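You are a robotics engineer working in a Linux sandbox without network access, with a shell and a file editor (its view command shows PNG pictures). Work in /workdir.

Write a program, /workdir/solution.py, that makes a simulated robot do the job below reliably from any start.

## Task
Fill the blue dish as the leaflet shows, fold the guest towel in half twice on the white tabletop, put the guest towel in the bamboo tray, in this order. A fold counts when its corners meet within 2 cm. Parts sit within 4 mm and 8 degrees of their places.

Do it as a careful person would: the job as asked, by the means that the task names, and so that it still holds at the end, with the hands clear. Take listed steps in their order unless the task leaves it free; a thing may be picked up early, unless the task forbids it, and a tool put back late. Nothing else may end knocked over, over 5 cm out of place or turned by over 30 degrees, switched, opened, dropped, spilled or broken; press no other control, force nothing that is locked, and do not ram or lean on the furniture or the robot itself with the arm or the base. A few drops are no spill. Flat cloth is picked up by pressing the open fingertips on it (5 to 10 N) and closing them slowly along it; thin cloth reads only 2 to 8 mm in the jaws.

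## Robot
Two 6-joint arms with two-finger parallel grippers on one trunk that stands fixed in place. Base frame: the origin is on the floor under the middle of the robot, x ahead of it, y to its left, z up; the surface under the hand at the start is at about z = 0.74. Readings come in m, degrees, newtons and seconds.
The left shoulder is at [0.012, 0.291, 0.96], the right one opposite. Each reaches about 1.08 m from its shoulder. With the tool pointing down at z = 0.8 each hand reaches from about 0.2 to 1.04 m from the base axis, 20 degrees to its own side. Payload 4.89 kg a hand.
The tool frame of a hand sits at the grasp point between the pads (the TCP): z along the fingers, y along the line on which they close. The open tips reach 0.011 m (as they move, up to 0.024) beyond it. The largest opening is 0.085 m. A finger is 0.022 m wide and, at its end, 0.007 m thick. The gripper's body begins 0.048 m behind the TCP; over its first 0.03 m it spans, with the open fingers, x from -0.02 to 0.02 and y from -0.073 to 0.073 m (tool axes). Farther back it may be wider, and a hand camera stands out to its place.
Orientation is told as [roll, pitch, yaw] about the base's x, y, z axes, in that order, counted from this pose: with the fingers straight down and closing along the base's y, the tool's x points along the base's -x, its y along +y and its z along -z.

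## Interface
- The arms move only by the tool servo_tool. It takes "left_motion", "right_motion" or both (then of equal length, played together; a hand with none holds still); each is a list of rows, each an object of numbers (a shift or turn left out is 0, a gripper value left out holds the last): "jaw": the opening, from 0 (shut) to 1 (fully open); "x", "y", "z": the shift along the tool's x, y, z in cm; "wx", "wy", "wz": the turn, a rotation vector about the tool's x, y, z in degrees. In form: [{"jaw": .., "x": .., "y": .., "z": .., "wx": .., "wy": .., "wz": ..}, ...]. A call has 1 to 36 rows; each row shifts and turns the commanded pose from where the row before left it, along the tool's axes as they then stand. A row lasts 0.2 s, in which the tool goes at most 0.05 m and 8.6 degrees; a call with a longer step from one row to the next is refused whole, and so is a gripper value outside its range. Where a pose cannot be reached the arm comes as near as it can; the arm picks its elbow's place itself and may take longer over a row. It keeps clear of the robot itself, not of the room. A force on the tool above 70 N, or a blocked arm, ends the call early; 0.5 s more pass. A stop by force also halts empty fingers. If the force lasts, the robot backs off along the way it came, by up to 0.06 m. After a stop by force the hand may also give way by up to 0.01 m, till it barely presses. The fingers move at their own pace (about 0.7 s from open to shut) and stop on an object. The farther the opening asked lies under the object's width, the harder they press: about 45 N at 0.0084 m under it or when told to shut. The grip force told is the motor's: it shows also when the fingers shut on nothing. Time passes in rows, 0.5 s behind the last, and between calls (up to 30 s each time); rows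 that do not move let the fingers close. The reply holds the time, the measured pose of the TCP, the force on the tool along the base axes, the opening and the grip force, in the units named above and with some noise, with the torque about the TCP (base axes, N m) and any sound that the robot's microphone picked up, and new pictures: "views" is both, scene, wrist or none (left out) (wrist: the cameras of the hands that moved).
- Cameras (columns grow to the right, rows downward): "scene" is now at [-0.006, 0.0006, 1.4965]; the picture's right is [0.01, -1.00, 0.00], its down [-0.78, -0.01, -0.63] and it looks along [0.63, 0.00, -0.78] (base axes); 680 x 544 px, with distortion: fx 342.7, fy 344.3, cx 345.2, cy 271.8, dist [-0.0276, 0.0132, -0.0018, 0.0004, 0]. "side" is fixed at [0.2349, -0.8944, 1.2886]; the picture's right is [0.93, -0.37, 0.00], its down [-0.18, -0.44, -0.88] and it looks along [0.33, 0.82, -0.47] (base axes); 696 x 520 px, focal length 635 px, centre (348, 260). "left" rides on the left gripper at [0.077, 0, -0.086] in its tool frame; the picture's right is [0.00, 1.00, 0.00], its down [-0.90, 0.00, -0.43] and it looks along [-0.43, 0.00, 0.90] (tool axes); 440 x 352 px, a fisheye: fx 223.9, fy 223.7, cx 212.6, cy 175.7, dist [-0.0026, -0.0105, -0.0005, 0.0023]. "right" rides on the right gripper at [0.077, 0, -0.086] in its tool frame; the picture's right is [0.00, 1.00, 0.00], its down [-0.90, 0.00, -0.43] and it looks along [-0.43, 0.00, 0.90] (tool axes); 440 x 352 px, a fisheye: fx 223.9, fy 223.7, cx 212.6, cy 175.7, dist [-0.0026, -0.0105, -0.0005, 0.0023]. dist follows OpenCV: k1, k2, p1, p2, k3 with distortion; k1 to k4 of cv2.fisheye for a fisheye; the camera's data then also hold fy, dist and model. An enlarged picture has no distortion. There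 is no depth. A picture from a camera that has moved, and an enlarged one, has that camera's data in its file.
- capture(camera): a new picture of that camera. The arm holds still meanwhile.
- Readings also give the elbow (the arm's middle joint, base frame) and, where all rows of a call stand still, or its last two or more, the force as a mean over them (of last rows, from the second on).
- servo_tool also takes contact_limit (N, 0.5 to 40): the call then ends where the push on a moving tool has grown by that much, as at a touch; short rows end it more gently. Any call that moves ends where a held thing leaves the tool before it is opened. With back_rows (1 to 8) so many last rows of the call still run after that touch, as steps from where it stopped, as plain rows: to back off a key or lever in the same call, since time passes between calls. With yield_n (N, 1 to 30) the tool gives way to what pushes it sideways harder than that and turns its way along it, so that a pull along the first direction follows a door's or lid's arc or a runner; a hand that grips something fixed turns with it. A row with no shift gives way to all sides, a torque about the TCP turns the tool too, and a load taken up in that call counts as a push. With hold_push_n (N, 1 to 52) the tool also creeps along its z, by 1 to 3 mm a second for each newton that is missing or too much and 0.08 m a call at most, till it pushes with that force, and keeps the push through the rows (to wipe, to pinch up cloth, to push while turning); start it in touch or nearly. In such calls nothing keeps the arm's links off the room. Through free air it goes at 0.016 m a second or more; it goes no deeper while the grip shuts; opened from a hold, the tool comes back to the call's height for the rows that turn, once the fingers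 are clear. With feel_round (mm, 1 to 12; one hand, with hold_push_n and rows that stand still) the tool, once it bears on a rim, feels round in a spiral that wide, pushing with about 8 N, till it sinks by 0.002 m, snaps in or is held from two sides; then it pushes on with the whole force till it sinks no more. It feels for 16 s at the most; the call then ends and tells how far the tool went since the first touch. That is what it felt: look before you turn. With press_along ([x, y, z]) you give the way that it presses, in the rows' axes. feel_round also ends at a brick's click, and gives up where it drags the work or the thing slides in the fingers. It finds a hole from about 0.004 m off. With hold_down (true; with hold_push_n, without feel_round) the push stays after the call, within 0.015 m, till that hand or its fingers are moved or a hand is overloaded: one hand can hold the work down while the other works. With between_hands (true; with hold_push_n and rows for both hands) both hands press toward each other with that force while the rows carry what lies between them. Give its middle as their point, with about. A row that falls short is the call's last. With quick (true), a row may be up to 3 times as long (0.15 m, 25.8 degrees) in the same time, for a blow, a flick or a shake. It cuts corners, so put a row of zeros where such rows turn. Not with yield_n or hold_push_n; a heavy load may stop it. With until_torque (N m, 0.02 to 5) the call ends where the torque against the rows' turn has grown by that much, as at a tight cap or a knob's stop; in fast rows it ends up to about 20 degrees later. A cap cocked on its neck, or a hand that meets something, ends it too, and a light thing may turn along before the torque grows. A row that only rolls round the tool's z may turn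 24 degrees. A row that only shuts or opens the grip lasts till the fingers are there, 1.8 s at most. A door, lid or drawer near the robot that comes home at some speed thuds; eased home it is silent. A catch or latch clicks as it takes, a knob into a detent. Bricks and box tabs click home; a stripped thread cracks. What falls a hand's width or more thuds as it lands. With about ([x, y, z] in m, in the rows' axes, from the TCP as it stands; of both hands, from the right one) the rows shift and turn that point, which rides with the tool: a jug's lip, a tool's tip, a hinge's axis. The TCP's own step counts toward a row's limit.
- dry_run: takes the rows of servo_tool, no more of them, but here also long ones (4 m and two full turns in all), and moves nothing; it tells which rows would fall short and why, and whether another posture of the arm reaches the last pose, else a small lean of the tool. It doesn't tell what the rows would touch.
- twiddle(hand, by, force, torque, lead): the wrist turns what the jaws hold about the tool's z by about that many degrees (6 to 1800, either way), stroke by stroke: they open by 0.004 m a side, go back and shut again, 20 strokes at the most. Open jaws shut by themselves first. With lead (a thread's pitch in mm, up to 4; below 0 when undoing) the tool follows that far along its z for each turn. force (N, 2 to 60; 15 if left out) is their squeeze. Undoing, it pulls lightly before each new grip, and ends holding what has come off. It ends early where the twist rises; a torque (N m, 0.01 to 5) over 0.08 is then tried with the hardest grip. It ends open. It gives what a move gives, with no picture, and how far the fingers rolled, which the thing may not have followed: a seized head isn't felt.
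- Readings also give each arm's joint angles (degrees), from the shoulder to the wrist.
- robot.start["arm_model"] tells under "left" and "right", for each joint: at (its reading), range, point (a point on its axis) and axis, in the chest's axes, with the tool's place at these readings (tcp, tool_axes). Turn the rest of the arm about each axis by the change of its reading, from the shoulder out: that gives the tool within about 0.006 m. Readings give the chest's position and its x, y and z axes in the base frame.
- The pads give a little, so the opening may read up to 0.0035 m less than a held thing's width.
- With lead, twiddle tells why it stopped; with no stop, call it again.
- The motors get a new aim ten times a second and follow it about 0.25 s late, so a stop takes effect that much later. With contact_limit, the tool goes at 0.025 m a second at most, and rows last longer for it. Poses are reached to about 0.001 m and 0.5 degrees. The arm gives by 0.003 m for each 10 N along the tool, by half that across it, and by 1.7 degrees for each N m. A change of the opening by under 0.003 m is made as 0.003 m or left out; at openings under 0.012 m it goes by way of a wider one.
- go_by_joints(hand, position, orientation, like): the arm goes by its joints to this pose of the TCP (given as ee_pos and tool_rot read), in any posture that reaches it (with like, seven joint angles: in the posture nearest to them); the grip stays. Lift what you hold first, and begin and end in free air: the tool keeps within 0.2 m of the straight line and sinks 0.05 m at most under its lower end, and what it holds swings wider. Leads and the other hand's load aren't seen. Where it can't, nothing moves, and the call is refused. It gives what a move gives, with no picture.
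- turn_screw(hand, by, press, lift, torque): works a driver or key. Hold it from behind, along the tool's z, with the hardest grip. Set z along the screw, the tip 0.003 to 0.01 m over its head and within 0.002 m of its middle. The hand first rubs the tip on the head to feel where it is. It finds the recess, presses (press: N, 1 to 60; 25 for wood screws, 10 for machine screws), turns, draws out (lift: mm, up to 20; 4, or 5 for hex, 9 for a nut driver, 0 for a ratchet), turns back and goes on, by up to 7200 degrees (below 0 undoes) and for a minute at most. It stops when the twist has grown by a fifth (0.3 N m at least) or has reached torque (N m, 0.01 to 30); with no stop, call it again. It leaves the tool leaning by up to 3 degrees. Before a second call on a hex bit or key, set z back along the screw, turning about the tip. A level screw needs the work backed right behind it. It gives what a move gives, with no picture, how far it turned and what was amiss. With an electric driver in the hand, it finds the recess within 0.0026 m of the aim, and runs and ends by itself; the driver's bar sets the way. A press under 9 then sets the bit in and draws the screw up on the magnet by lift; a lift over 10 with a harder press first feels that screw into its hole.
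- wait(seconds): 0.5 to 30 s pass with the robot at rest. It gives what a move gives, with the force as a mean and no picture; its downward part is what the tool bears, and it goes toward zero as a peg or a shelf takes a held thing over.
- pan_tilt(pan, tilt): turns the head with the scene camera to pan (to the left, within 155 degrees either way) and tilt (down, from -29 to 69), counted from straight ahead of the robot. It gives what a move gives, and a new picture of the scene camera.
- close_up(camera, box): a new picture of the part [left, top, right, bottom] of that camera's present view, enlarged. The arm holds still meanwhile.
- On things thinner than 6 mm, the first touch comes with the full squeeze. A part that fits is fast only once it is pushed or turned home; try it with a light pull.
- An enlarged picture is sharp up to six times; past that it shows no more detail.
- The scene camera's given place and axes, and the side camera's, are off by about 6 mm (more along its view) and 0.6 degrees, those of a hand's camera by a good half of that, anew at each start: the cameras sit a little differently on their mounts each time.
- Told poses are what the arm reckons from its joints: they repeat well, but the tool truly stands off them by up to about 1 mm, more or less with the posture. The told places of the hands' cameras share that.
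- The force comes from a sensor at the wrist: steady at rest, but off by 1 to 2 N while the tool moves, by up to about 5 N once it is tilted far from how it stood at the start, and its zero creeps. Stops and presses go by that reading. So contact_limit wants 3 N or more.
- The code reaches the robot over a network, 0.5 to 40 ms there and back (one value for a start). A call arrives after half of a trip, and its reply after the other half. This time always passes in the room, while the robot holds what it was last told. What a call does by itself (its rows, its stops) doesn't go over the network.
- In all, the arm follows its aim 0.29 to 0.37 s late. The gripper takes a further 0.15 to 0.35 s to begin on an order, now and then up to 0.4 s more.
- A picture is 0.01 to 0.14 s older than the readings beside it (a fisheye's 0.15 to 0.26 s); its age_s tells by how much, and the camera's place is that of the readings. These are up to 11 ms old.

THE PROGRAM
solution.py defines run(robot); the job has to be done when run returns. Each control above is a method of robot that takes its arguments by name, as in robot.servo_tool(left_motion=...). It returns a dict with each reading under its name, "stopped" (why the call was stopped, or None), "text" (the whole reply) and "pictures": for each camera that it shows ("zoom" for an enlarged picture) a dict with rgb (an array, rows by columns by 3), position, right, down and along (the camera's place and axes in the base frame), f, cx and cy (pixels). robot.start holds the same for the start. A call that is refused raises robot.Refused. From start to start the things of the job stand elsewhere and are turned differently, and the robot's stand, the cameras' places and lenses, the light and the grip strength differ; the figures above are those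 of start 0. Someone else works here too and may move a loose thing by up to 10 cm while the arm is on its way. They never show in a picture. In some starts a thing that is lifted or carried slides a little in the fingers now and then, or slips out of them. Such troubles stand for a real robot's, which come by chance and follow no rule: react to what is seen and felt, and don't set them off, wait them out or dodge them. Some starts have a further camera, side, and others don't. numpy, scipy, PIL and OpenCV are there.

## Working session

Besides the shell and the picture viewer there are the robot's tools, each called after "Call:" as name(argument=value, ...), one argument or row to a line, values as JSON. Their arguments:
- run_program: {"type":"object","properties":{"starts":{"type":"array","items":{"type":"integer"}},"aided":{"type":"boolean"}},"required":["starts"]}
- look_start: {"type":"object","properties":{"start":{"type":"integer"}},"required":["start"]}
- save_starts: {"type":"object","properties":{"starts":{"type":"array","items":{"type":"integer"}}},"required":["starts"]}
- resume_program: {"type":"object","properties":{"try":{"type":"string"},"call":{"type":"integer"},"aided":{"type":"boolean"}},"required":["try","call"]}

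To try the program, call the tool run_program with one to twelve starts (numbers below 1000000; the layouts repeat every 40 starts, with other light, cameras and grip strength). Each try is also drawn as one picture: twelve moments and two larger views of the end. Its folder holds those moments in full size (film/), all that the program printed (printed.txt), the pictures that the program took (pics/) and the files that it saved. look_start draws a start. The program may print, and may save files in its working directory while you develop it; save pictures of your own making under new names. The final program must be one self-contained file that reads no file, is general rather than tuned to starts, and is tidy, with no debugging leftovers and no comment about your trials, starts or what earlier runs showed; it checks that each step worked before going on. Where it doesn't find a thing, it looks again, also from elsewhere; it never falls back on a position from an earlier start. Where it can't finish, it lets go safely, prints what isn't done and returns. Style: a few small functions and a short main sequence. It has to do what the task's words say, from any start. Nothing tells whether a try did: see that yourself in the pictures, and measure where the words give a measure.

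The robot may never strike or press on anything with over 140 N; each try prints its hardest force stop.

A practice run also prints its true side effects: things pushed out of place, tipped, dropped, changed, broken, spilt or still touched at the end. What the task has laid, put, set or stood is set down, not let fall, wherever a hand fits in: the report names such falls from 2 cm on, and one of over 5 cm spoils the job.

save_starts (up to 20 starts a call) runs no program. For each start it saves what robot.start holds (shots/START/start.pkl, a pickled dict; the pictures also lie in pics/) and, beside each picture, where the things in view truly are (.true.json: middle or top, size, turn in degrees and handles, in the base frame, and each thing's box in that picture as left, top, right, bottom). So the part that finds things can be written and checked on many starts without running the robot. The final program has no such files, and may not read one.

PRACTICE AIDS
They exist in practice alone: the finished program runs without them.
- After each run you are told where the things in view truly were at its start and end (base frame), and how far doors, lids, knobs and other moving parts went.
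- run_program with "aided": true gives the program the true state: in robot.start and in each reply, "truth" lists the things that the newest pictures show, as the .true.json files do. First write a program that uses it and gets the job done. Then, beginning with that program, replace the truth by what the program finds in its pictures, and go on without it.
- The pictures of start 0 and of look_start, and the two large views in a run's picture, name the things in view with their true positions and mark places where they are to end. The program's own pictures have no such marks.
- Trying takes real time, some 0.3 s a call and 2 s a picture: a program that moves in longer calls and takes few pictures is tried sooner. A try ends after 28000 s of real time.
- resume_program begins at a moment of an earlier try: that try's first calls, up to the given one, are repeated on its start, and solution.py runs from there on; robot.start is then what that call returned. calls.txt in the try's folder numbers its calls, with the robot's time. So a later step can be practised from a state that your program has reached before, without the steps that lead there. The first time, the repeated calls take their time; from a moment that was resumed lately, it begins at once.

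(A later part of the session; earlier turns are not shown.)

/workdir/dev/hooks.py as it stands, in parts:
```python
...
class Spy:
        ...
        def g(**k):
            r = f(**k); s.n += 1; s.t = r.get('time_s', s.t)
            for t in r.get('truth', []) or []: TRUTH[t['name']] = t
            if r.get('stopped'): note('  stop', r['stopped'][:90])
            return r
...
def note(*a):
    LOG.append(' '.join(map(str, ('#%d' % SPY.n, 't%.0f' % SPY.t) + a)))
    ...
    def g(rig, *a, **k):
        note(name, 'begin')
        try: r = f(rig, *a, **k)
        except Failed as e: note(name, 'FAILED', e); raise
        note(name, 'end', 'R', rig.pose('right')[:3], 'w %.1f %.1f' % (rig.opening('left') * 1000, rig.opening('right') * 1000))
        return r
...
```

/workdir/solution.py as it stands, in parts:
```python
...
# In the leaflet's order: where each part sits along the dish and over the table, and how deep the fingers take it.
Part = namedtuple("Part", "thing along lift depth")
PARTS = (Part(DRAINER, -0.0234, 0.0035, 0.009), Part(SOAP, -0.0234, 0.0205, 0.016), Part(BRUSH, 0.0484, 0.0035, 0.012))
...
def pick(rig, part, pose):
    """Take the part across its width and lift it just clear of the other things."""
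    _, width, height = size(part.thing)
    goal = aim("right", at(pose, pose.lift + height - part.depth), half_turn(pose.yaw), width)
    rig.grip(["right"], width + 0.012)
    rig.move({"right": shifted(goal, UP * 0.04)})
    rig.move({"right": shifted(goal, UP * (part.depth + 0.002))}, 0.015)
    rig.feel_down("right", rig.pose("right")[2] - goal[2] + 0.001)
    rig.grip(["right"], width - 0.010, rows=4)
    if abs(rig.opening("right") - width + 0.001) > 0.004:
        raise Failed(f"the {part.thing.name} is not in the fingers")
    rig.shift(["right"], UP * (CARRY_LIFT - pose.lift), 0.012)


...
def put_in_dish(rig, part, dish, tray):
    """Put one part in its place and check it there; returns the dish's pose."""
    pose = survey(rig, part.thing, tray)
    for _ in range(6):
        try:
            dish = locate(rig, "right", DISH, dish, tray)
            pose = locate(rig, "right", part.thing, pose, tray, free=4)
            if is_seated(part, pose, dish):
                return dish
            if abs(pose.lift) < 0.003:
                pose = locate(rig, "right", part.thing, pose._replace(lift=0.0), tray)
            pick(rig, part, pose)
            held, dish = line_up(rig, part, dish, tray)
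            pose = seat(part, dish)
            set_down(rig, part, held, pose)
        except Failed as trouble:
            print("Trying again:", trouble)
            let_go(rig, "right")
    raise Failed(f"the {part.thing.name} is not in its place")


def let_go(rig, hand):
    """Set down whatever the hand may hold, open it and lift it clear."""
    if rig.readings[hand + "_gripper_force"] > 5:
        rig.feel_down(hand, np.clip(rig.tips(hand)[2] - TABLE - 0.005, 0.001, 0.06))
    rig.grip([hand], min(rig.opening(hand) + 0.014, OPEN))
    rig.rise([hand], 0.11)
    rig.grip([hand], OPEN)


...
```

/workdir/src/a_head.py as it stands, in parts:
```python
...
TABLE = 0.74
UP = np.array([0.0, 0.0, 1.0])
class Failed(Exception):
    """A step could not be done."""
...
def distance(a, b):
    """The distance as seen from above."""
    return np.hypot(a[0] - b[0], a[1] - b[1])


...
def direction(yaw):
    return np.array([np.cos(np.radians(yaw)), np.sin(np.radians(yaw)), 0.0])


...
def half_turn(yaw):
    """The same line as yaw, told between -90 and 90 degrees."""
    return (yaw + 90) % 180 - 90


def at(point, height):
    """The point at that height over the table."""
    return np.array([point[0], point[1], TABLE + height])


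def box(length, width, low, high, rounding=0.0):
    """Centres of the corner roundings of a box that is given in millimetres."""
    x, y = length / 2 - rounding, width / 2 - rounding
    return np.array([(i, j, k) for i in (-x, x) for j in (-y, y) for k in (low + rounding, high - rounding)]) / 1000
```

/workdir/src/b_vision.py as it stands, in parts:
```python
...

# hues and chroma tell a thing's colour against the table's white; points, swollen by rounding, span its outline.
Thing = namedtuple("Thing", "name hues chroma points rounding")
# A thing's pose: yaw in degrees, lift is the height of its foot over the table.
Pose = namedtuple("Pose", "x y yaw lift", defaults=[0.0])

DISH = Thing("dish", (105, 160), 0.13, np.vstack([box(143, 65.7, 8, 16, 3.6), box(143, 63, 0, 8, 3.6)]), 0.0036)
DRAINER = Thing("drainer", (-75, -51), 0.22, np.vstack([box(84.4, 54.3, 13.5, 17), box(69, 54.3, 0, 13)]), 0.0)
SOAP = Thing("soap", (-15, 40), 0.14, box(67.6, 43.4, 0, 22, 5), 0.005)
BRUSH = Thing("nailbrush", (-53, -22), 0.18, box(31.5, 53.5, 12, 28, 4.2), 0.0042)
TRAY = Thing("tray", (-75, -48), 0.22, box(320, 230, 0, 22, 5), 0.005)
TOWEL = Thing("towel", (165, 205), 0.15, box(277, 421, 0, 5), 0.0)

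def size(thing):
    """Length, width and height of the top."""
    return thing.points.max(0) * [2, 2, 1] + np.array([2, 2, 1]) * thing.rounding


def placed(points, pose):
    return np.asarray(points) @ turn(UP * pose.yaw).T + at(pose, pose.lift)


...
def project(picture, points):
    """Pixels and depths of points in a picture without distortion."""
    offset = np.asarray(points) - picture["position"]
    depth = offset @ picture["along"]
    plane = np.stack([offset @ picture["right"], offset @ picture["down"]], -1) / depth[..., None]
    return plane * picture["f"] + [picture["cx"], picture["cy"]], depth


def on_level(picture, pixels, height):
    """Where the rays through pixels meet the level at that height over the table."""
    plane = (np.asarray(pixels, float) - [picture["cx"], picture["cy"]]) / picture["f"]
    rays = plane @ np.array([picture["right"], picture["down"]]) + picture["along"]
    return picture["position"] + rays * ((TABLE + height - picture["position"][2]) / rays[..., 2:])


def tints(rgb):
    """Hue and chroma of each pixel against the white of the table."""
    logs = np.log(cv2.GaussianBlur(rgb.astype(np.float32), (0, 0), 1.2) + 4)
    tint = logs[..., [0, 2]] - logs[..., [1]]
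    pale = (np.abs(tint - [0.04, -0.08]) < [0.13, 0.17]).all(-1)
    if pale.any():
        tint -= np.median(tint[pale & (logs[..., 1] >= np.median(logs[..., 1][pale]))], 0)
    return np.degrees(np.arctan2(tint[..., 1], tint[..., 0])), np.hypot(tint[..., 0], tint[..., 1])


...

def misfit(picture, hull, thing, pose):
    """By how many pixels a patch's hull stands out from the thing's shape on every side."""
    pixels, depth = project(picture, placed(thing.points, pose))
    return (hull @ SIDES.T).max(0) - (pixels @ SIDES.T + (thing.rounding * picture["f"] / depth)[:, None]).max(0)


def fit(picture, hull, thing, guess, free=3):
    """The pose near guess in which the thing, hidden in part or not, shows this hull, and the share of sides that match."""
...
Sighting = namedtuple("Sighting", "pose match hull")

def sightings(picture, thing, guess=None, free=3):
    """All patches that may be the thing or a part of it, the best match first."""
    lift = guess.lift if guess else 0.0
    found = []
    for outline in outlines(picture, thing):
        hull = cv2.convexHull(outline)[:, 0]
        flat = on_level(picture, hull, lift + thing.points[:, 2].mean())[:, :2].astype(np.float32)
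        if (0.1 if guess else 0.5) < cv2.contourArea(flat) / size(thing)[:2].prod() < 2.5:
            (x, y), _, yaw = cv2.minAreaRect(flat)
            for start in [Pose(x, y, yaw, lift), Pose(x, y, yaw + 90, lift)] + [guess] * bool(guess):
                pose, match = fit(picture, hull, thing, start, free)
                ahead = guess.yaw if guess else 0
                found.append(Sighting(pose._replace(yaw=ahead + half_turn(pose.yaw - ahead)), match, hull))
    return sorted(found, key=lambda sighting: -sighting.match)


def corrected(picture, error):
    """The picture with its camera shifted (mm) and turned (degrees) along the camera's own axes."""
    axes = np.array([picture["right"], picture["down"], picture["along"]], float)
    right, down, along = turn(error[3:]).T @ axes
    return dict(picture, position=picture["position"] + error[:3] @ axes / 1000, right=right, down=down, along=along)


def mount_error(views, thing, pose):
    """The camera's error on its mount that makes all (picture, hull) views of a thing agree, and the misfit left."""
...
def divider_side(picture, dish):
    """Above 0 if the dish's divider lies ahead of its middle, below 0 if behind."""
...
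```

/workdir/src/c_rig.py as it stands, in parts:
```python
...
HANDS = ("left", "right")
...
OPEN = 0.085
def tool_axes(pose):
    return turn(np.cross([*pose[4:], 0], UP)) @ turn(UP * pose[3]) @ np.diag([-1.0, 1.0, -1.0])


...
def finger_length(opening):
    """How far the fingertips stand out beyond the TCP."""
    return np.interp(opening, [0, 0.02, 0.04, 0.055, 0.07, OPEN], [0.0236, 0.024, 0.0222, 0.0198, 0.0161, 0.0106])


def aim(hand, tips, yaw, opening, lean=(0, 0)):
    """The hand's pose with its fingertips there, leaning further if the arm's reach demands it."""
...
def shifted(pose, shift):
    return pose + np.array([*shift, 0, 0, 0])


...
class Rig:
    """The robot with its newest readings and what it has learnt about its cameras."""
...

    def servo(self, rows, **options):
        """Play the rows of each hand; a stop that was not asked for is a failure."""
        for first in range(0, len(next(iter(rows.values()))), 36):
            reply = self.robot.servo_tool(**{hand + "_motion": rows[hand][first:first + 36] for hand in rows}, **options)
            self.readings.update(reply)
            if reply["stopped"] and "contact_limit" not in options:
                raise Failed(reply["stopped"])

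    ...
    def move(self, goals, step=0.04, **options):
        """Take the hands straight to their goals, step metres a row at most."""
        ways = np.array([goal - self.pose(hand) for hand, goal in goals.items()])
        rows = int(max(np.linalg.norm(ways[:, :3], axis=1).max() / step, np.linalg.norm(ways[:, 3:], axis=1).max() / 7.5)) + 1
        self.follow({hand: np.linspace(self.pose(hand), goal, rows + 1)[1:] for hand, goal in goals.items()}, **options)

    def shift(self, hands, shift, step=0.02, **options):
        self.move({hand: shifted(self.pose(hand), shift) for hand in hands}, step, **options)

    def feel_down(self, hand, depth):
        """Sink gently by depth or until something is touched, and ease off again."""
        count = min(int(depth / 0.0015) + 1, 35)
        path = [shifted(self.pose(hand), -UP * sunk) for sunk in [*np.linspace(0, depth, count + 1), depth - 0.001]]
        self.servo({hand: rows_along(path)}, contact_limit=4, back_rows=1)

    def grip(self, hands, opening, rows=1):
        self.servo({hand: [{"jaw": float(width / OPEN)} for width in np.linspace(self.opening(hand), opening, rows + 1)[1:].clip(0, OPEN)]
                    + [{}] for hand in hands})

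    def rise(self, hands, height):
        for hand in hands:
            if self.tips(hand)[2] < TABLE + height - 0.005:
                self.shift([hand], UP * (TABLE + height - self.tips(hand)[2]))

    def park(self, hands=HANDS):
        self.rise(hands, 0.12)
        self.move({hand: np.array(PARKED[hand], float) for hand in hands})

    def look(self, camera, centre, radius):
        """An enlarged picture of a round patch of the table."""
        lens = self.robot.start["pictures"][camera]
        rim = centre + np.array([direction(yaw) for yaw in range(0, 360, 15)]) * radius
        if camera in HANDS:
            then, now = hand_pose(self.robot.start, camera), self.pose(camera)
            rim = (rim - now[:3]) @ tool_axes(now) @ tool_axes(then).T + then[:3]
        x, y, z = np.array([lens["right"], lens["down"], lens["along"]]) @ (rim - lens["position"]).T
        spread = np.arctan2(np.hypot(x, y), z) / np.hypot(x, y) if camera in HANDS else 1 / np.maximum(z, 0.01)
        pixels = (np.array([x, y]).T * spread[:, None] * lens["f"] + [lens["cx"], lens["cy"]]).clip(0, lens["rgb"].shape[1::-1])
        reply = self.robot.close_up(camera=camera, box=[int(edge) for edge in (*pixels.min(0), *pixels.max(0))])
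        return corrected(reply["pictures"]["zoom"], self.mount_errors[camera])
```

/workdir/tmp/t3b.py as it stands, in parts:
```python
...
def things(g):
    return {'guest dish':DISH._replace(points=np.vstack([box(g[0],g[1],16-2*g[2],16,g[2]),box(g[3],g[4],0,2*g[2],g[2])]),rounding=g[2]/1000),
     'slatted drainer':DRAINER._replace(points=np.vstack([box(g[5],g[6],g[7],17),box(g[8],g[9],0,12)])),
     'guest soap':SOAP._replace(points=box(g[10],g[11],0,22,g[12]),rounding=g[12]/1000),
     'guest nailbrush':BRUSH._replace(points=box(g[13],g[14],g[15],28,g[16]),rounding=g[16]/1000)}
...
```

```bash
cd /workdir; python3 - <<'EOF'
import re
s=open('src/b_vision.py').read()
s=s.replace('''# hues and chroma tell a thing's colour against the table's white; points, swollen by rounding, span its outline.
Thing = namedtuple("Thing", "name hues chroma points rounding")''','''# A thing's colour is told against the table's white: its range of hues, its least chroma and its least brightness.
# Its points, swollen by its rounding, span its outline.
Thing = namedtuple("Thing", "name hues chroma brightness points rounding")''')
s=s.replace('(105, 160), 0.13,','(105, 160), 0.13, 0.0,').replace('(-75, -51), 0.22,','(-75, -51), 0.22, 0.25,').replace('(-15, 40), 0.14,','(-15, 40), 0.14, 0.25,').replace('(-53, -22), 0.18,','(-53, -22), 0.18, 0.0,').replace('(-75, -48), 0.22,','(-75, -48), 0.22, 0.0,').replace('(165, 205), 0.15,','(165, 205), 0.15, 0.0,')
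a=s.index('def tints'); b=s.index('def misfit')
s=s[:a]+'''def colours(rgb):
    """Hue, chroma and brightness of each pixel against the white of the table."""
    logs = np.log(cv2.GaussianBlur(rgb.astype(np.float32), (0, 0), 1.2) + 4)
    pale = (np.abs(logs[..., [0, 2]] - logs[..., [1]] - [0.04, -0.08]) < [0.13, 0.17]).all(-1)
    whites = logs[pale] if pale.any() else logs.reshape(-1, 3)
    whites = whites[whites[:, 1] >= np.median(whites[:, 1])]
    red, blue = (logs[..., k] - logs[..., 1] - np.median(whites[:, k] - whites[:, 1]) for k in (0, 2))
    return np.degrees(np.arctan2(blue, red)), np.hypot(red, blue), np.exp(logs.max(-1) - np.median(whites[:, 1]))


def outlines(picture, thing):
    """The outlines, in pixels, of all patches in the thing's colour, the largest first."""
    hue, chroma, brightness = colours(picture["rgb"])
    low, high = thing.hues
    mask = (((hue - low) % 360 < high - low) & (chroma > thing.chroma) & (brightness > thing.brightness)).astype(np.uint8)
    for finger in picture["fingers"]:
        cv2.fillConvexPoly(mask, cv2.convexHull(project(picture, finger)[0].round().astype(np.int32)), 0)
    mask = cv2.morphologyEx(mask, cv2.MORPH_OPEN, np.ones((3, 3), np.uint8))
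    gap = int(0.003 * picture["f"] / (picture["position"][2] - TABLE)) * 2 + 3
    mask = cv2.morphologyEx(mask, cv2.MORPH_CLOSE, np.ones((gap, gap), np.uint8))
    found = cv2.findContours(mask, cv2.RETR_EXTERNAL, cv2.CHAIN_APPROX_NONE)[0]
    return [outline[:, 0] for outline in sorted(found, key=cv2.contourArea, reverse=True) if cv2.contourArea(outline) > 40]


'''+s[b:]
a=s.index('def sightings'); b=s.index('def corrected')
s=s[:a]+'''def sightings(picture, thing, guess=None, free=3):
    """Where the thing may be, the best match first. Near a guess it may be hidden in part or seen in pieces."""
    lift, ahead = (guess.lift, guess.yaw) if guess else (0.0, 0.0)
    hulls = [cv2.convexHull(outline)[:, 0] for outline in outlines(picture, thing)]
    found = []
    for hull in hulls:
        flat = on_level(picture, hull, lift + thing.points[:, 2].mean())[:, :2].astype(np.float32)
        if not (0.02 if guess else 0.5) < cv2.contourArea(flat) / size(thing)[:2].prod() < 2.5:
            continue
        (x, y), _, yaw = cv2.minAreaRect(flat)
        for start in [Pose(x, y, yaw, lift), Pose(x, y, yaw + 90, lift)] + [guess] * bool(guess):
            pose = fit(picture, hull, thing, start, free)[0]
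            pieces = np.vstack([hull] + [piece for piece in hulls if misfit(picture, piece, thing, pose).max() < 6])
            pose, match = fit(picture, pieces, thing, pose, free)
            if not guess or distance(pose, guess) < 0.14:
                found.append(Sighting(pose._replace(yaw=ahead + half_turn(pose.yaw - ahead)), match, pieces))
    return sorted(found, key=lambda seen: (2 * distance(seen.pose, guess) if guess else 0) - seen.match)


'''+s[b:]
open('src/b_vision.py','w').write(s)
s=open('src/c_rig.py').read()
s=s.replace('''        return corrected(reply["pictures"]["zoom"], self.mount_errors[camera])
''','''        fingers = self.fingers(camera) if camera in HANDS else []
        return corrected(dict(reply["pictures"]["zoom"], fingers=fingers), self.mount_errors[camera])
''').replace('''    def servo(self''','''    def fingers(self, hand):
        """The corners of a box round each finger."""
        pose, opening = self.pose(hand), self.opening(hand)
        finger = box(26, 16, -30, 1000 * finger_length(opening))
        return [(finger + [0, side * (opening / 2 + 0.008), 0]) @ tool_axes(pose).T + pose[:3] for side in (-1, 1)]

    def servo(self''')
open('src/c_rig.py','w').write(s)
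EOF
cat > tmp/t4.py <<'EOF'
import pickle,glob,time,sys
for f in ['a_head','b_vision','c_rig']: exec(open(f'/workdir/src/{f}.py').read())
TH={t.name:t for t in (DISH,DRAINER,SOAP,BRUSH,TRAY,TOWEL)}
NAMES = {'dish': 'guest dish', 'drainer': 'slatted drainer', 'soap': 'guest soap', 'nailbrush': 'guest nailbrush', 'tray': 'bamboo tray', 'towel': 'guest towel'}
W={'drainer':.055,'soap':.044,'nailbrush':.054}
R={}
for f in sorted(glob.glob('/workdir/runs/009_*/pics.pkl')):
    P=pickle.load(open(f,'rb'))
    for x in P:
        if x['guess'] is None or x['n']<12: continue
        pic=x['pic']; held=[y['thing'] for y in P if y['n']==x['n'] and y['guess'][3]>0.04 and y['free']==4 and pic['position'][2]<0.92]
        # tool frame from camera
        ty=pic['right']; tx=-0.9*pic['down']-0.43*pic['along']; tz=-0.43*pic['down']+0.9*pic['along']; A=np.array([tx,ty,tz]).T
        if 'fingers' not in pic:
            t=x['truth'].get(NAMES[held[0]]) if held else None
            pic['fingers']=[]
            if held:
                o=pic['position']-A@[0.077,0,-0.086]; o=o+ty*((np.array(t['centre'])-o)@ty); w=W[held[0]]
                pic['fingers']=[(box(26,16,-30,1000*finger_length(w))+[0,s*(w/2+.008),0])@A.T+o for s in (-1,1)]
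        t=x['truth'][NAMES[x['thing']]]; tl=t['foot_top_z'][0]-TABLE; g=Pose(*x['guess'])
        if distance(g,t['centre'])>0.03: continue
        kind=x['thing']+(' held' if held else ' in dish' if tl>0.003 else '')
        if kind=='dish': kind+=' %d'%sum(distance(x['truth'][NAMES[k]]['centre'],t['centre'])<0.06 for k in W if NAMES[k] in x['truth'])
        if kind=='dish held': kind+=' '+held[0]
        free=4 if held and x['thing']!='dish' else 3
        S=sightings(pic,TH[x['thing']],g if free==4 else g._replace(lift=tl),free)
        if not S: print(f,x['n'],kind,'none'); continue
        p=S[0].pose; d=(np.array([p.x,p.y,0])-[*t['centre'][:2],0])*1000
        R.setdefault(kind,[]).append([d@tx,d@ty,half_turn(p.yaw-t['yaw']),1000*(fit(pic,S[0].hull,TH[x['thing']],p,4)[0].lift-tl),S[0].match])
np.set_printoptions(precision=2,suppress=True,linewidth=200)
for k in sorted(R): v=np.array(R[k]); print('%-22s'%k,len(v),'mean',v.mean(0),'min',v.min(0),'max',v.max(0))
EOF
time python3 tmp/t4.py
```

```text
dish 0                 14 mean [ 0.26 -0.16  0.02 -0.01  0.98] min [-1.22 -1.22 -0.57 -0.81  0.96] max [0.97 1.42 1.1  0.88 0.99]
dish 1                 50 mean [ 0.64 -0.46 -0.26 -0.19  0.98] min [-1.12 -1.44 -0.62 -1.19  0.95] max [1.61 0.67 1.03 1.12 0.99]
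dish 2                 46 mean [-0.16 -0.62 -0.18  0.27  0.98] min [-1.17 -1.11 -0.59 -0.69  0.96] max [1.35 1.33 1.11 0.86 0.99]
dish 3                 8 mean [ 0.26  0.6  -0.07 -3.21  0.7 ] min [ 0.04  0.5  -0.15 -5.52  0.58] max [ 0.76  0.74  0.04 -1.99  0.75]
dish held drainer      6 mean [-0.8  -0.56 -0.06 -1.64  0.54] min [-2.28 -1.57 -0.73 -3.15  0.54] max [ 0.23  0.36  0.81 -0.01  0.55]
dish held nailbrush    13 mean [  1.87   0.12  -0.21 -12.58   0.63] min [  1.65  -0.86  -0.7  -15.64   0.57] max [  2.23   0.73   1.31 -10.31   0.67]
dish held soap         6 mean [-0.99 -0.38  0.08 -1.91  0.54] min [-2.54 -1.68 -0.52 -4.08  0.53] max [-0.    0.47  0.95 -1.    0.55]
drainer                19 mean [ 0.49  0.02  0.05 -0.43  0.97] min [-0.5  -0.92 -0.94 -1.17  0.93] max [1.35 1.25 0.68 0.33 0.99]
drainer held           6 mean [ 0.27 -0.57  0.26 -1.08  0.98] min [-1.15 -2.06 -0.57 -3.07  0.95] max [1.1  0.44 1.02 0.81 0.99]
drainer in dish        6 mean [ 1.2  -0.44 -0.04  0.34  0.92] min [-0.41 -1.1  -0.87 -0.43  0.82] max [2.05 0.3  0.45 1.81 0.95]
nailbrush              18 mean [ 0.53 -0.47 -0.01  0.89  0.94] min [-0.04 -1.59 -0.62  0.02  0.89] max [1.85 0.87 0.54 1.46 0.98]
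nailbrush held         29 mean [-4.46 -1.71 -3.25 -1.11  0.93] min [-117.53  -45.2   -85.83   -2.18    0.67] max [0.48 1.03 0.46 4.12 0.99]
nailbrush in dish      5 mean [0.83 0.17 0.74 2.94 0.68] min [ 0.51 -0.27  0.13  2.55  0.65] max [1.1  0.78 1.07 3.24 0.71]
soap                   15 mean [ 0.34 -0.04  0.01  0.12  0.9 ] min [-1.07 -1.79 -0.77 -1.96  0.72] max [1.15 1.11 0.85 2.32 0.97]
soap held              6 mean [ 0.91 -0.44 -0.03  1.73  0.92] min [-2.58 -1.52 -0.7   0.84  0.78] max [2.6  0.43 0.75 3.01 0.95]
soap in dish           5 mean [0.56 0.11 0.19 0.12 0.97] min [ 0.24 -0.71 -0.23 -0.64  0.96] max [1.   0.77 0.71 0.63 0.98]
real	0m25.812s
user	0m24.796s
sys	0m1.084s
```

```bash
cd /workdir
cat > src/d_find.py <<'EOF'

# ---------------------------------------------------------------- finding things

def in_row(pose, tray):
    """Whether a pose lies in one row with the tray, as the things of the job do. The leaflet's pictures stand behind."""
    return abs(pose.x - tray.x) < 0.25 and -1.03 < pose.y - tray.y < 0.25


def survey(rig, thing, tray=None):
    """The thing's rough pose from the scene camera."""
    centre, radius = (at((tray.x + 0.1, tray.y - 0.4), 0), 0.66) if tray else (at((0.8, 0), 0), 0.9)
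    for attempt in range(2):
        rig.park()
        if attempt:
            rig.shift(HANDS, [-0.1, 0, 0.1])
        for pose, match, _ in sightings(rig.look("scene", centre, radius), thing):
            if match > 0.55 and (in_row(pose, tray) if tray else pose.x > 0.3):
                return pose
    raise Failed(f"the {thing.name} is not to be seen")


def hover(rig, hand, thing, pose, yaw):
    """Hold the open hand over the thing and take a picture of it."""
    length = size(thing)[0]
    rig.move({hand: aim(hand, at(pose, max(0.11, 0.75 * length)), yaw, OPEN)})
    return rig.look(hand, at(pose, pose.lift + 0.01), length / 2 + max(0.04, 0.22 * length))


def best_sighting(picture, thing, guess, tray, free=3):
    return next((seen for seen in sightings(picture, thing, guess, free) if seen.match > 0.3 and in_row(seen.pose, tray)), None)


def locate(rig, hand, thing, guess, tray, free=3):
    """The thing's exact pose from close above; it is sought anew if it is not near the guess."""
    for attempt in range(6):
        seen = best_sighting(hover(rig, hand, thing, guess, half_turn(guess.yaw)), thing, guess, tray, free)
        if seen and seen.match > 0.5 and distance(seen.pose, guess) < 0.012:
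            return seen.pose
        guess = seen.pose if seen and attempt != 2 else survey(rig, thing, tray)
    raise Failed(f"the {thing.name} cannot be made out")


def calibrate(rig, hand, thing, guess, tray):
    """Learn how the hand's camera sits on its mount by viewing a thing from three sides; returns the thing's pose."""
    for _ in range(3):
        views = []
        for yaw in (0, -80, 80):
            picture = hover(rig, hand, thing, guess, yaw)
            seen = best_sighting(picture, thing, guess, tray)
            if seen:
                views.append((picture, seen.hull))
                guess = seen.pose
        if len(views) < 3:
            guess = survey(rig, thing, tray)
            continue
        error, rest = mount_error(views, thing, guess)
        if rest < 1.2:
            rig.mount_errors[hand] = error
            return locate(rig, hand, thing, guess, tray)
    raise Failed(f"the views of the {thing.name} do not agree")

EOF
cat > src/e_dish.py <<'EOF'

# ---------------------------------------------------------------- the dish

# In the leaflet's order: where each part sits along the dish and over the table, and how deep the fingers take it.
Part = namedtuple("Part", "thing along lift depth")
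PARTS = (Part(DRAINER, -0.0234, 0.005, 0.0085), Part(SOAP, -0.0234, 0.022, 0.016), Part(BRUSH, 0.0484, 0.005, 0.013))
CARRY_LIFT = 0.048


def seat(part, dish):
    return Pose(*placed([part.along, 0, 0], dish)[:2], dish.yaw, part.lift)


def is_seated(part, pose, dish):
    goal = seat(part, dish)
    return distance(pose, goal) < 0.003 and abs(half_turn(pose.yaw - goal.yaw)) < 6 and pose.lift == goal.lift


def holding(part, pose):
    """The right hand's pose when it holds the part in that pose."""
    _, width, height = size(part.thing)
    return aim("right", at(pose, pose.lift + height - part.depth), half_turn(pose.yaw), width)


def locate_part(rig, part, guess, dish, tray):
    """The part's pose. Where it rests on the table or on its seat, the known height makes this more exact."""
    pose = locate(rig, "right", part.thing, guess, tray, free=4)
    lift = part.lift if distance(pose, seat(part, dish)) < 0.015 else 0.0
    return locate(rig, "right", part.thing, pose._replace(lift=lift), tray) if abs(pose.lift - lift) < 0.006 else pose


def pick(rig, part, pose):
    """Take the part across its width and lift it just clear of the other things."""
    _, width, height = size(part.thing)
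    goal = holding(part, pose)
    rig.grip(["right"], width + 0.012)
    rig.move({"right": shifted(goal, UP * 0.04)})
    rig.move({"right": shifted(goal, UP * (part.depth + 0.001))}, 0.015)
    rig.feel_down("right", rig.pose("right")[2] - goal[2] + 0.001)
    if rig.tips("right")[2] > TABLE + pose.lift + height - 0.002:
        raise Failed(f"the fingers do not get down beside the {part.thing.name}")
    rig.grip(["right"], width - 0.010, rows=4)
    if abs(rig.opening("right") - width) > 0.004:
        raise Failed(f"the {part.thing.name} is not in the fingers")
    rig.shift(["right"], UP * (CARRY_LIFT - pose.lift), 0.012)


def slide_in_hand(rig, picture, part):
    """How far the part has slid in the fingers from where they took it."""
    _, width, height = size(part.thing)
    tips, yaw = rig.tips("right"), rig.pose("right")[3]
    meant = Pose(*tips[:2], yaw, tips[2] - TABLE + part.depth - height)
    seen = [seen.pose for seen in sightings(picture, part.thing, meant, free=4) if distance(seen.pose, meant) < 0.03]
    if not seen or abs(rig.opening("right") - width) > 0.004:
        raise Failed(f"the {part.thing.name} has slipped out")
    along, up = (at(seen[0], 0) - tips) @ direction(yaw), seen[0].lift - meant.lift
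    return direction(yaw) * along * (abs(along) > 0.002) + UP * up * (abs(up) > 0.003)


def line_up(rig, part, dish, tray):
    """Bring the held part over its seat, by sight of both; returns its slide in the hand and the dish's pose."""
    for _ in range(4):
        goal = seat(part, dish)
        rig.move({"right": holding(part, goal._replace(lift=CARRY_LIFT))}, 0.025)
        picture = rig.look("right", at(goal, 0.02) - direction(half_turn(dish.yaw)) * 0.03, 0.115)
        slide = slide_in_hand(rig, picture, part)
        seen = best_sighting(picture, DISH, dish, tray)
        if not seen:
            break
        if distance(seen.pose, dish) < 0.004 and abs(seen.pose.yaw - dish.yaw) < 3:
            return slide, dish
        dish = seen.pose
    raise Failed("the dish is not where it was")


def set_down(rig, part, dish, tray):
    """Lower the held part onto its seat, anew if it lands on the rim, and let go."""
    for _ in range(3):
        slide, dish = line_up(rig, part, dish, tray)
        goal = shifted(holding(part, seat(part, dish)), -slide)
        rig.move({"right": shifted(goal, UP * 0.03)}, 0.01)
        rig.move({"right": shifted(goal, UP * 0.015)}, 0.008)
        rig.feel_down("right", 0.017)
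        if rig.pose("right")[2] < goal[2] + 0.008:
            break
    rig.grip(["right"], rig.opening("right") + 0.010, rows=3)
    rig.shift(["right"], UP * 0.04, 0.01)
    rig.grip(["right"], OPEN)


def let_go(rig, hand):
    """Set down whatever the hand may hold, open it and lift it clear."""
    if rig.readings[hand + "_gripper_force"] > 5:
        rig.feel_down(hand, np.clip(rig.tips(hand)[2] - TABLE - 0.005, 0.001, 0.06))
    rig.grip([hand], min(rig.opening(hand) + 0.014, OPEN))
    rig.rise([hand], 0.11)
    rig.grip([hand], OPEN)


def put_in_dish(rig, part, dish, tray):
    """Put one part in its place and check it there; returns the dish's pose."""
    pose = survey(rig, part.thing, tray)
    for tries_left in range(6, -1, -1):
        dish = locate(rig, "right", DISH, dish, tray)
        pose = locate_part(rig, part, pose, dish, tray)
        if is_seated(part, pose, dish):
            return dish
        if tries_left:
            try:
                pick(rig, part, pose)
                set_down(rig, part, dish, tray)
            except Failed as trouble:
                print("Trying again:", trouble)
                let_go(rig, "right")
            pose = Pose(*rig.tips("right")[:2], rig.pose("right")[3], part.lift)
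    raise Failed(f"the {part.thing.name} is not in its place")


def fill_dish(rig, tray):
    dish = calibrate(rig, "right", DISH, survey(rig, DISH, tray), tray)
    if divider_side(hover(rig, "right", DISH, dish, half_turn(dish.yaw)), dish) < 0:
        dish = dish._replace(yaw=dish.yaw + 180)
    for part in PARTS:
        dish = put_in_dish(rig, part, dish, tray)

EOF
cat > dev/m_dish.py <<'EOF'
def main(robot):
    rig = Rig(robot)
    try:
        tray = survey(rig, TRAY)
        fill_dish(rig, tray)
    except Failed as e:
        print('FAILED', e); let_go(rig, 'right')
    rig.park()
    note(rig.mount_errors)
EOF
cat > tmp/dishres.py <<'EOF'
import sys,re,glob,os
print(os.listdir(sorted(glob.glob('/workdir/runs/*'))[-1]))
EOF
python3 tmp/dishres.py
cat src/a_head.py src/b_vision.py src/c_rig.py src/d_find.py src/e_dish.py dev/m_dish.py dev/hooks.py > solution.py; python3 -c "exec(open('/workdir/solution.py').read())"; cat runs/009_start9/printed.txt | head -5
```

```text
['log.txt', 'film', 'calls.txt', 'solution.py', 'pics.pkl', 'printed.txt', 'pics', 'film.png']
Trying again: the dish cannot be made out
Trying again: the dish cannot be made out
Trying again: the dish cannot be made out
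Trying again: stopped in row 15 (right hand): the force on the tool passed its limit at 70 N (the readings are from after the stop); the commanded pose is now the measured one
Trying again: the dish cannot be made out
```

Call:
run_program(
  starts=[0,1,2,5,9,16],
  aided=true,
)

```text
start 0: the program ran to its end; ended at 152 s after 107 calls; force stops 0; side effects: none; picture: runs/010_start0/film.png
truly, at the start (base frame, m): guest dish middle [0.462, -0.348, 0.748], turned -84.0 degrees; slatted drainer middle [0.561, -0.303, 0.748], turned 93.0 degrees; guest soap middle [0.716, -0.311, 0.751], turned -67.0 degrees; guest nailbrush middle [0.64, -0.495, 0.754], turned -67.0 degrees; guest towel middle [0.637, 0.018, 0.743], its own corners [[0.47, 0.218, 0.743], [0.522, -0.2, 0.743], [0.797, -0.177, 0.743], [0.745, 0.241, 0.743]], 100% lying open; white tabletop top [0.72, 0.0, 0.74], turned -90.0 degrees; bamboo tray top [0.58, 0.385, 0.745], turned -90.0 degrees; leaflet middle [0.912, -0.191, 0.873], turned -92.0 degrees; bamboo tray middle [0.58, 0.385, 0.751], turned -90.0 degrees
truly, at the end (base frame, m): guest dish middle [0.462, -0.348, 0.748], turned -84.0 degrees; slatted drainer middle [0.461, -0.326, 0.753], turned 96.0 degrees; guest soap middle [0.461, -0.325, 0.773], turned -84.0 degrees; guest nailbrush middle [0.468, -0.396, 0.759], turned -84.0 degrees; guest towel middle [0.637, 0.018, 0.743], its own corners [[0.47, 0.218, 0.743], [0.522, -0.2, 0.743], [0.797, -0.177, 0.743], [0.745, 0.241, 0.743]], 100% lying open; white tabletop top [0.72, 0.0, 0.74], turned -90.0 degrees; bamboo tray top [0.58, 0.385, 0.745], turned -90.0 degrees

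start 1: the program ran to its end; ended at 158 s after 112 calls; force stops 0; side effects: none; picture: runs/010_start1/film.png
truly, at the start (base frame, m): guest dish middle [0.625, -0.335, 0.748], turned -80.0 degrees; slatted drainer middle [0.762, -0.271, 0.748], turned -36.0 degrees; guest soap middle [0.811, -0.5, 0.751], turned 130.0 degrees; guest nailbrush middle [0.854, -0.27, 0.754], turned 165.0 degrees; guest towel middle [0.74, -0.001, 0.743], its own corners [[0.571, 0.198, 0.743], [0.625, -0.22, 0.743], [0.9, -0.196, 0.743], [0.847, 0.222, 0.743]], 100% lying open; white tabletop top [0.87, 0.0, 0.74], turned -90.0 degrees; bamboo tray top [0.73, 0.385, 0.745], turned -90.0 degrees; bamboo tray middle [0.73, 0.385, 0.751], turned -90.0 degrees
truly, at the end (base frame, m): guest dish middle [0.625, -0.335, 0.748], turned -80.0 degrees; slatted drainer middle [0.622, -0.311, 0.753], turned -80.0 degrees; guest soap middle [0.621, -0.311, 0.773], turned 100.0 degrees; guest nailbrush middle [0.633, -0.382, 0.759], turned 100.0 degrees; guest towel middle [0.74, -0.001, 0.743], its own corners [[0.571, 0.198, 0.743], [0.625, -0.22, 0.743], [0.9, -0.196, 0.743], [0.847, 0.222, 0.743]], 100% lying open; white tabletop top [0.87, 0.0, 0.74], turned -90.0 degrees; bamboo tray top [0.73, 0.385, 0.745], turned -90.0 degrees

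start 2: the program ran to its end; ended at 212 s after 149 calls; force stops 0; side effects: none; picture: runs/010_start2/film.png
truly, at the start (base frame, m): guest dish middle [0.537, -0.416, 0.748], turned 70.0 degrees; slatted drainer middle [0.786, -0.249, 0.748], turned 144.0 degrees; guest soap middle [0.5, -0.275, 0.751], turned -163.0 degrees; guest nailbrush middle [0.673, -0.313, 0.754], turned -122.0 degrees; guest towel middle [0.599, 0.076, 0.743], its own corners [[0.439, 0.281, 0.743], [0.477, -0.138, 0.743], [0.753, -0.124, 0.743], [0.715, 0.295, 0.743]], 100% lying open; white tabletop top [0.77, 0.05, 0.74], turned -90.0 degrees; bamboo tray top [0.63, 0.435, 0.745], turned -90.0 degrees; bamboo tray middle [0.63, 0.435, 0.751], turned -90.0 degrees
truly, at the end (base frame, m): guest dish middle [0.537, -0.416, 0.748], turned 70.0 degrees; slatted drainer middle [0.529, -0.439, 0.753], turned -110.0 degrees; guest soap middle [0.529, -0.439, 0.773], turned -110.0 degrees; guest nailbrush middle [0.554, -0.372, 0.759], turned -110.0 degrees; guest towel middle [0.599, 0.076, 0.743], its own corners [[0.439, 0.281, 0.743], [0.477, -0.138, 0.743], [0.753, -0.124, 0.743], [0.715, 0.295, 0.743]], 100% lying open; white tabletop top [0.77, 0.05, 0.74], turned -90.0 degrees; bamboo tray top [0.63, 0.435, 0.745], turned -90.0 degrees
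Trying again: the drainer is not in the fingers
Trying again: stopped in row 6 (right hand): the held thing left the tool; the commanded pose is now the measured one
Trying again: stopped in row 6 (right hand): the held thing left the tool; the commanded pose is now the measured one

start 5: the program ran to its end; ended at 153 s after 108 calls; force stops 0; side effects: none; picture: runs/010_start5/film.png
truly, at the start (base frame, m): guest dish middle [0.687, -0.36, 0.748], turned 52.0 degrees; slatted drainer middle [0.771, -0.196, 0.748], turned -167.0 degrees; guest soap middle [0.945, -0.158, 0.751], turned 134.0 degrees; guest nailbrush middle [0.806, -0.352, 0.754], turned 5.0 degrees; guest towel middle [0.782, 0.11, 0.743], its own corners [[0.627, 0.319, 0.743], [0.655, -0.101, 0.743], [0.931, -0.094, 0.743], [0.903, 0.326, 0.743]], 100% lying open; white tabletop top [0.92, 0.1, 0.74], turned -90.0 degrees; bamboo tray top [0.78, 0.485, 0.745], turned -90.0 degrees; bamboo tray middle [0.78, 0.485, 0.751], turned -90.0 degrees
truly, at the end (base frame, m): guest dish middle [0.687, -0.36, 0.748], turned 52.0 degrees; slatted drainer middle [0.674, -0.379, 0.753], turned -127.0 degrees; guest soap middle [0.675, -0.377, 0.773], turned -128.0 degrees; guest nailbrush middle [0.717, -0.322, 0.759], turned 53.0 degrees; guest towel middle [0.782, 0.11, 0.743], its own corners [[0.627, 0.319, 0.743], [0.655, -0.101, 0.743], [0.931, -0.094, 0.743], [0.903, 0.326, 0.743]], 100% lying open; white tabletop top [0.92, 0.1, 0.74], turned -90.0 degrees; bamboo tray top [0.78, 0.485, 0.745], turned -90.0 degrees

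start 9: the program ran to its end; ended at 152 s after 109 calls; force stops 0; side effects: none; picture: runs/010_start9/film.png
truly, at the start (base frame, m): guest dish middle [0.768, -0.255, 0.748], turned 26.0 degrees; slatted drainer middle [0.802, -0.456, 0.748], turned -32.0 degrees; guest soap middle [0.91, -0.379, 0.751], turned 59.0 degrees; guest nailbrush middle [0.567, -0.32, 0.754], turned -26.0 degrees; guest towel middle [0.771, 0.079, 0.743], its own corners [[0.597, 0.273, 0.743], [0.662, -0.143, 0.743], [0.937, -0.111, 0.743], [0.871, 0.305, 0.743]], 100% lying open; white tabletop top [0.87, 0.05, 0.74], turned -90.0 degrees; bamboo tray top [0.73, 0.435, 0.745], turned -90.0 degrees
truly, at the end (base frame, m): guest dish middle [0.768, -0.255, 0.748], turned 26.0 degrees; slatted drainer middle [0.746, -0.266, 0.753], turned 26.0 degrees; guest soap middle [0.747, -0.265, 0.773], turned 26.0 degrees; guest nailbrush middle [0.811, -0.236, 0.759], turned 26.0 degrees; guest towel middle [0.771, 0.079, 0.743], its own corners [[0.597, 0.273, 0.743], [0.662, -0.143, 0.743], [0.937, -0.111, 0.743], [0.871, 0.305, 0.743]], 100% lying open; white tabletop top [0.87, 0.05, 0.74], turned -90.0 degrees; bamboo tray top [0.73, 0.435, 0.745], turned -90.0 degrees

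start 16: the program ran to its end; ended at 151 s after 103 calls; force stops 0; side effects: none; picture: runs/010_start16/film.png
truly, at the start (base frame, m): guest dish middle [0.642, -0.332, 0.748], turned -51.0 degrees; slatted drainer middle [0.789, -0.394, 0.748], turned 176.0 degrees; guest soap middle [0.772, -0.268, 0.751], turned -9.0 degrees; guest nailbrush middle [0.767, -0.531, 0.754], turned -136.0 degrees; guest towel middle [0.725, 0.019, 0.743], its own corners [[0.576, 0.232, 0.743], [0.592, -0.188, 0.743], [0.868, -0.189, 0.743], [0.852, 0.232, 0.743]], 100% lying open; white tabletop top [0.82, 0.0, 0.74], turned -90.0 degrees; bamboo tray top [0.68, 0.385, 0.745], turned -90.0 degrees; bamboo tray middle [0.68, 0.385, 0.751], turned -90.0 degrees
truly, at the end (base frame, m): guest dish middle [0.642, -0.332, 0.748], turned -51.0 degrees; slatted drainer middle [0.628, -0.315, 0.753], turned 130.0 degrees; guest soap middle [0.629, -0.315, 0.773], turned -51.0 degrees; guest nailbrush middle [0.673, -0.37, 0.759], turned 130.0 degrees; guest towel middle [0.725, 0.019, 0.743], its own corners [[0.576, 0.232, 0.743], [0.592, -0.188, 0.743], [0.868, -0.189, 0.743], [0.852, 0.232, 0.743]], 100% lying open; white tabletop top [0.82, 0.0, 0.74], turned -90.0 degrees; bamboo tray top [0.68, 0.385, 0.745], turned -90.0 degrees
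```

```bash
cd /workdir; grep -vE 'see dish|survey' runs/010_start2/log.txt | cut -c1-120 | sed -n 3,75p; grep -E 'line_up|see soap|felt' runs/010_start5/log.txt | cut -c1-100 | sed -n 5,16p
```

```text
#21 t29   see drainer err(-1.1 -0.9 -0.3 l-0.3) m0.98 l-0.3
#23 t30   see drainer err(-1.3 -0.9 -0.4 l0.0) m0.98 l0.0
#23 t30 pick begin
#27 t37   felt 10.2 of 10.9, tips 11.0 [-0.4, 0.2, 0.1]
#28 t39 pick FAILED the drainer is not in the fingers
#35 t52   see drainer err(1.8 -3.5 0.0 l-8.5) m0.67 l-8.5
#37 t54   see drainer err(-1.2 -0.9 0.2 l-0.6) m0.99 l-0.6
#39 t55   see drainer err(-1.3 -0.9 0.1 l0.0) m0.98 l0.0
#39 t55 pick begin
#43 t62   felt 10.8 of 11.1, tips 10.6 [-0.2, 0.3, -0.5]
#45 t65   stop stopped in row 6 (right hand): the held thing left the tool; the commanded pose is now the
#45 t65 pick FAILED stopped in row 6 (right hand): the held thing left the tool; the commanded pose is now the measured 
#52 t78   see drainer err(-0.9 -0.8 -0.3 l-0.3) m0.98 l-0.3
#54 t79   see drainer err(-1.2 -0.6 -0.4 l0.0) m0.98 l0.0
#54 t79 pick begin
#58 t85   felt 9.7 of 10.2, tips 10.9 [-0.6, 0.4, 0.4]
#60 t89 pick end R [ 0.724 -0.235  0.817] w 85.1 54.7
#60 t89 set_down begin
#60 t89 line_up begin
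#62 t93   see drainer err(0.5 -1.6 -0.1 l-0.4) m0.98 l42.6
#62 t93 line_up end R [ 0.527 -0.439  0.816] w 85.1 54.7
#65 t99   stop stopped in row 13 (right hand): the force on the tool changed by as much as was asked; the
#65 t99   felt 15.7 of 17.0, tips 18.4 [-0.4, 0.2, 0.6]
#68 t104 set_down end R [ 0.528 -0.439  0.819] w 85.1 84.9
#72 t106   see drainer err(-0.2 -2.0 -0.5 l2.0) m0.93 l7.0
#74 t107   see drainer err(-0.6 -2.4 -0.8 l-0.0) m0.79 l5.0
#81 t117   see soap err(-0.6 -1.6 0.1 l0.2) m0.98 l0.2
#83 t118   see soap err(-0.4 -1.2 0.1 l0.0) m0.97 l0.0
#83 t118 pick begin
#87 t125   felt 17.6 of 18.0, tips 7.5 [0.0, 0.6, -0.5]
#89 t130   stop stopped in row 6 (right hand): the held thing left the tool; the commanded pose is now the
#89 t130 pick FAILED stopped in row 6 (right hand): the held thing left the tool; the commanded pose is now the measured
#96 t140   see soap err(-0.5 -0.4 -0.4 l0.3) m0.98 l0.3
#98 t141   see soap err(-0.5 -0.5 -0.1 l0.0) m0.97 l0.0
#98 t141 pick begin
#102 t148   felt 16.8 of 17.7, tips 7.8 [-1.1, 0.3, 0.1]
#104 t152 pick end R [ 0.496 -0.277  0.815] w 85.1 43.9
#104 t152 set_down begin
#104 t152 line_up begin
#106 t154   see soap err(-0.4 -2.4 -0.2 l2.8) m0.95 l50.8
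#106 t154 line_up end R [ 0.529 -0.439  0.817] w 85.1 43.9
#109 t160   stop stopped in row 13 (right hand): the force on the tool changed by as much as was asked; the
#109 t160   felt 15.2 of 17.0, tips 28.1 [-0.9, 0.3, 0.5]
#112 t166 set_down end R [ 0.528 -0.44   0.83 ] w 85.1 85.1
#116 t168   see soap err(-0.0 -0.8 -0.6 l1.4) m0.99 l23.4
#118 t169   see soap err(0.0 -0.3 -0.5 l-0.0) m0.92 l22.0
#125 t178   see nailbrush err(-0.2 -2.2 -0.4 l1.7) m0.99 l1.7
#127 t179   see nailbrush err(0.2 -0.8 -0.2 l0.0) m0.82 l0.0
#127 t179 pick begin
#131 t186   felt 15.3 of 15.7, tips 17.3 [-0.6, 0.3, 0.2]
#133 t190 pick end R [ 0.673 -0.314  0.823] w 85.1 54.1
#133 t190 set_down begin
#133 t190 line_up begin
#135 t192   see nailbrush err(0.6 -0.2 -0.7 l-0.2) m0.97 l45.8
#135 t192 line_up end R [ 0.554 -0.372  0.824] w 85.1 54.1
#138 t199   felt 11.5 of 17.0, tips 23.8 [-0.6, 0.2, -0.8]
#141 t204 set_down end R [ 0.553 -0.372  0.823] w 85.1 84.9
#145 t207   see nailbrush err(-1.0 -1.7 -0.1 l3.2) m0.96 l8.2
#147 t208   see nailbrush err(-0.4 -1.0 -0.0 l-0.0) m0.70 l5.0
#149 t212 {'left': array([0., 0., 0., 0., 0., 0.]), 'right': array([-3.152,  1.559, -6.4  , -0.225, -0.041,  0.023]), 's
#34 t49 line_up begin
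#36 t50 line_up end R [ 0.673 -0.38   0.817] w 85.3 54.9
#39 t56   felt 15.8 of 17.0, tips 18.0 [0.0, -0.1, 0.0]
#55 t76   see soap err(0.1 0.3 0.0 l0.1) m0.97 l0.1
#57 t77   see soap err(-0.1 0.3 0.0 l0.0) m0.96 l0.0
#61 t85   felt 16.4 of 17.7, tips 8.4 [0.1, -0.2, -0.3]
#63 t90 line_up begin
#65 t93   see soap err(-0.9 -2.1 0.4 l3.0) m0.93 l48.0
#65 t93 line_up end R [ 0.673 -0.38   0.815] w 85.3 44.3
#68 t100   felt 11.6 of 17.0, tips 30.9 [0.2, 0.1, -1.2]
#75 t107   see soap err(-0.3 -0.8 1.0 l0.5) m0.98 l22.5
#77 t108   see soap err(-0.3 -0.6 1.0 l-0.0) m0.98 l22.0
```

```bash
cd /workdir; python3 - <<'EOF'
import json,glob,numpy as np
np.set_printoptions(precision=3,suppress=True,linewidth=200)
for s in range(20):
    T={}
    for f in glob.glob(f'shots/{s}/**/*.true.json',recursive=True):
        j=json.load(open(f)); j=j if isinstance(j,list) else j.get('things',j)
        for t in j: T[t['name']]=t
    tt=np.array(T['white tabletop']['top'])[:2]; C=np.array(T['guest towel']['own_corners'])[:,:2]
    L=T.get('leaflet')
    print(s,tt,'near x %.3f far x %.3f left y %.3f right y %.3f'%(C[:,0].min()-tt[0],C[2,0]-tt[0],C[:,1].max()-tt[1],C[:,1].min()-tt[1]),'reach R %.3f L %.3f'%(np.linalg.norm(C[2]-[.06,-.42]),np.linalg.norm(C[3]-[.06,.42])), 'dish',np.array(T['guest dish']['centre'])[:2]-tt, (np.array(L['centre'])[:2]-tt,L['size'],L['yaw'],L.get('tilt')) if L else '')
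EOF
```

```text
0 [0.72 0.  ] near x -0.250 far x 0.077 left y 0.241 right y -0.200 reach R 0.776 L 0.708 dish [-0.258 -0.348] (array([ 0.192, -0.191]), [0.42, 0.193, 0.265], -92.0, 0)
1 [0.87 0.  ] near x -0.299 far x 0.030 left y 0.222 right y -0.220 reach R 0.869 L 0.812 dish [-0.245 -0.335] 
2 [0.77 0.05] near x -0.331 far x -0.017 left y 0.245 right y -0.188 reach R 0.754 L 0.667 dish [-0.233 -0.466] 
3 [0.82 0.  ] near x -0.299 far x 0.030 left y 0.222 right y -0.220 reach R 0.821 L 0.763 dish [-0.241 -0.284] 
4 [ 0.87 -0.05] near x -0.316 far x 0.000 left y 0.241 right y -0.193 reach R 0.833 L 0.802 dish [-0.243 -0.378] 
5 [0.92 0.1 ] near x -0.293 far x 0.011 left y 0.226 right y -0.201 reach R 0.930 L 0.848 dish [-0.233 -0.46 ] 
6 [0.92 0.05] near x -0.259 far x 0.072 left y 0.236 right y -0.207 reach R 0.976 L 0.886 dish [-0.297 -0.274] 
7 [ 0.72 -0.05] near x -0.298 far x 0.061 left y 0.238 right y -0.220 reach R 0.747 L 0.675 dish [-0.256 -0.42 ] 
8 [0.82 0.05] near x -0.249 far x 0.090 left y 0.226 right y -0.222 reach R 0.895 L 0.798 dish [-0.215 -0.323] 
9 [0.87 0.05] near x -0.273 far x 0.067 left y 0.255 right y -0.193 reach R 0.930 L 0.819 dish [-0.102 -0.305] 
10 [ 0.87 -0.05] near x -0.321 far x 0.007 left y 0.230 right y -0.211 reach R 0.837 L 0.801 dish [-0.187 -0.406] 
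11 [0.82 0.  ] near x -0.321 far x 0.019 left y 0.248 right y -0.200 reach R 0.819 L 0.733 dish [-0.229 -0.276] 
12 [0.77 0.  ] near x -0.327 far x 0.011 left y 0.205 right y -0.242 reach R 0.751 L 0.691 dish [-0.069 -0.345] 
13 [0.87 0.1 ] near x -0.303 far x 0.033 left y 0.251 right y -0.195 reach R 0.914 L 0.784 dish [-0.234 -0.4  ] 
14 [0.82 0.1 ] near x -0.260 far x 0.053 left y 0.220 right y -0.212 reach R 0.874 L 0.782 dish [-0.26 -0.3 ] 
15 [0.87 0.05] near x -0.282 far x 0.075 left y 0.251 right y -0.206 reach R 0.937 L 0.810 dish [-0.224 -0.5  ] 
16 [0.82 0.  ] near x -0.244 far x 0.048 left y 0.232 right y -0.189 reach R 0.840 L 0.814 dish [-0.178 -0.332] 
17 [ 0.82 -0.05] near x -0.295 far x 0.047 left y 0.250 right y -0.198 reach R 0.833 L 0.771 dish [-0.221 -0.331] 
18 [0.87 0.  ] near x -0.298 far x 0.030 left y 0.222 right y -0.220 reach R 0.869 L 0.812 dish [-0.17  -0.393] 
19 [0.72 0.05] near x -0.231 far x 0.047 left y 0.229 right y -0.202 reach R 0.756 L 0.721 dish [-0.22 -0.34] 
```

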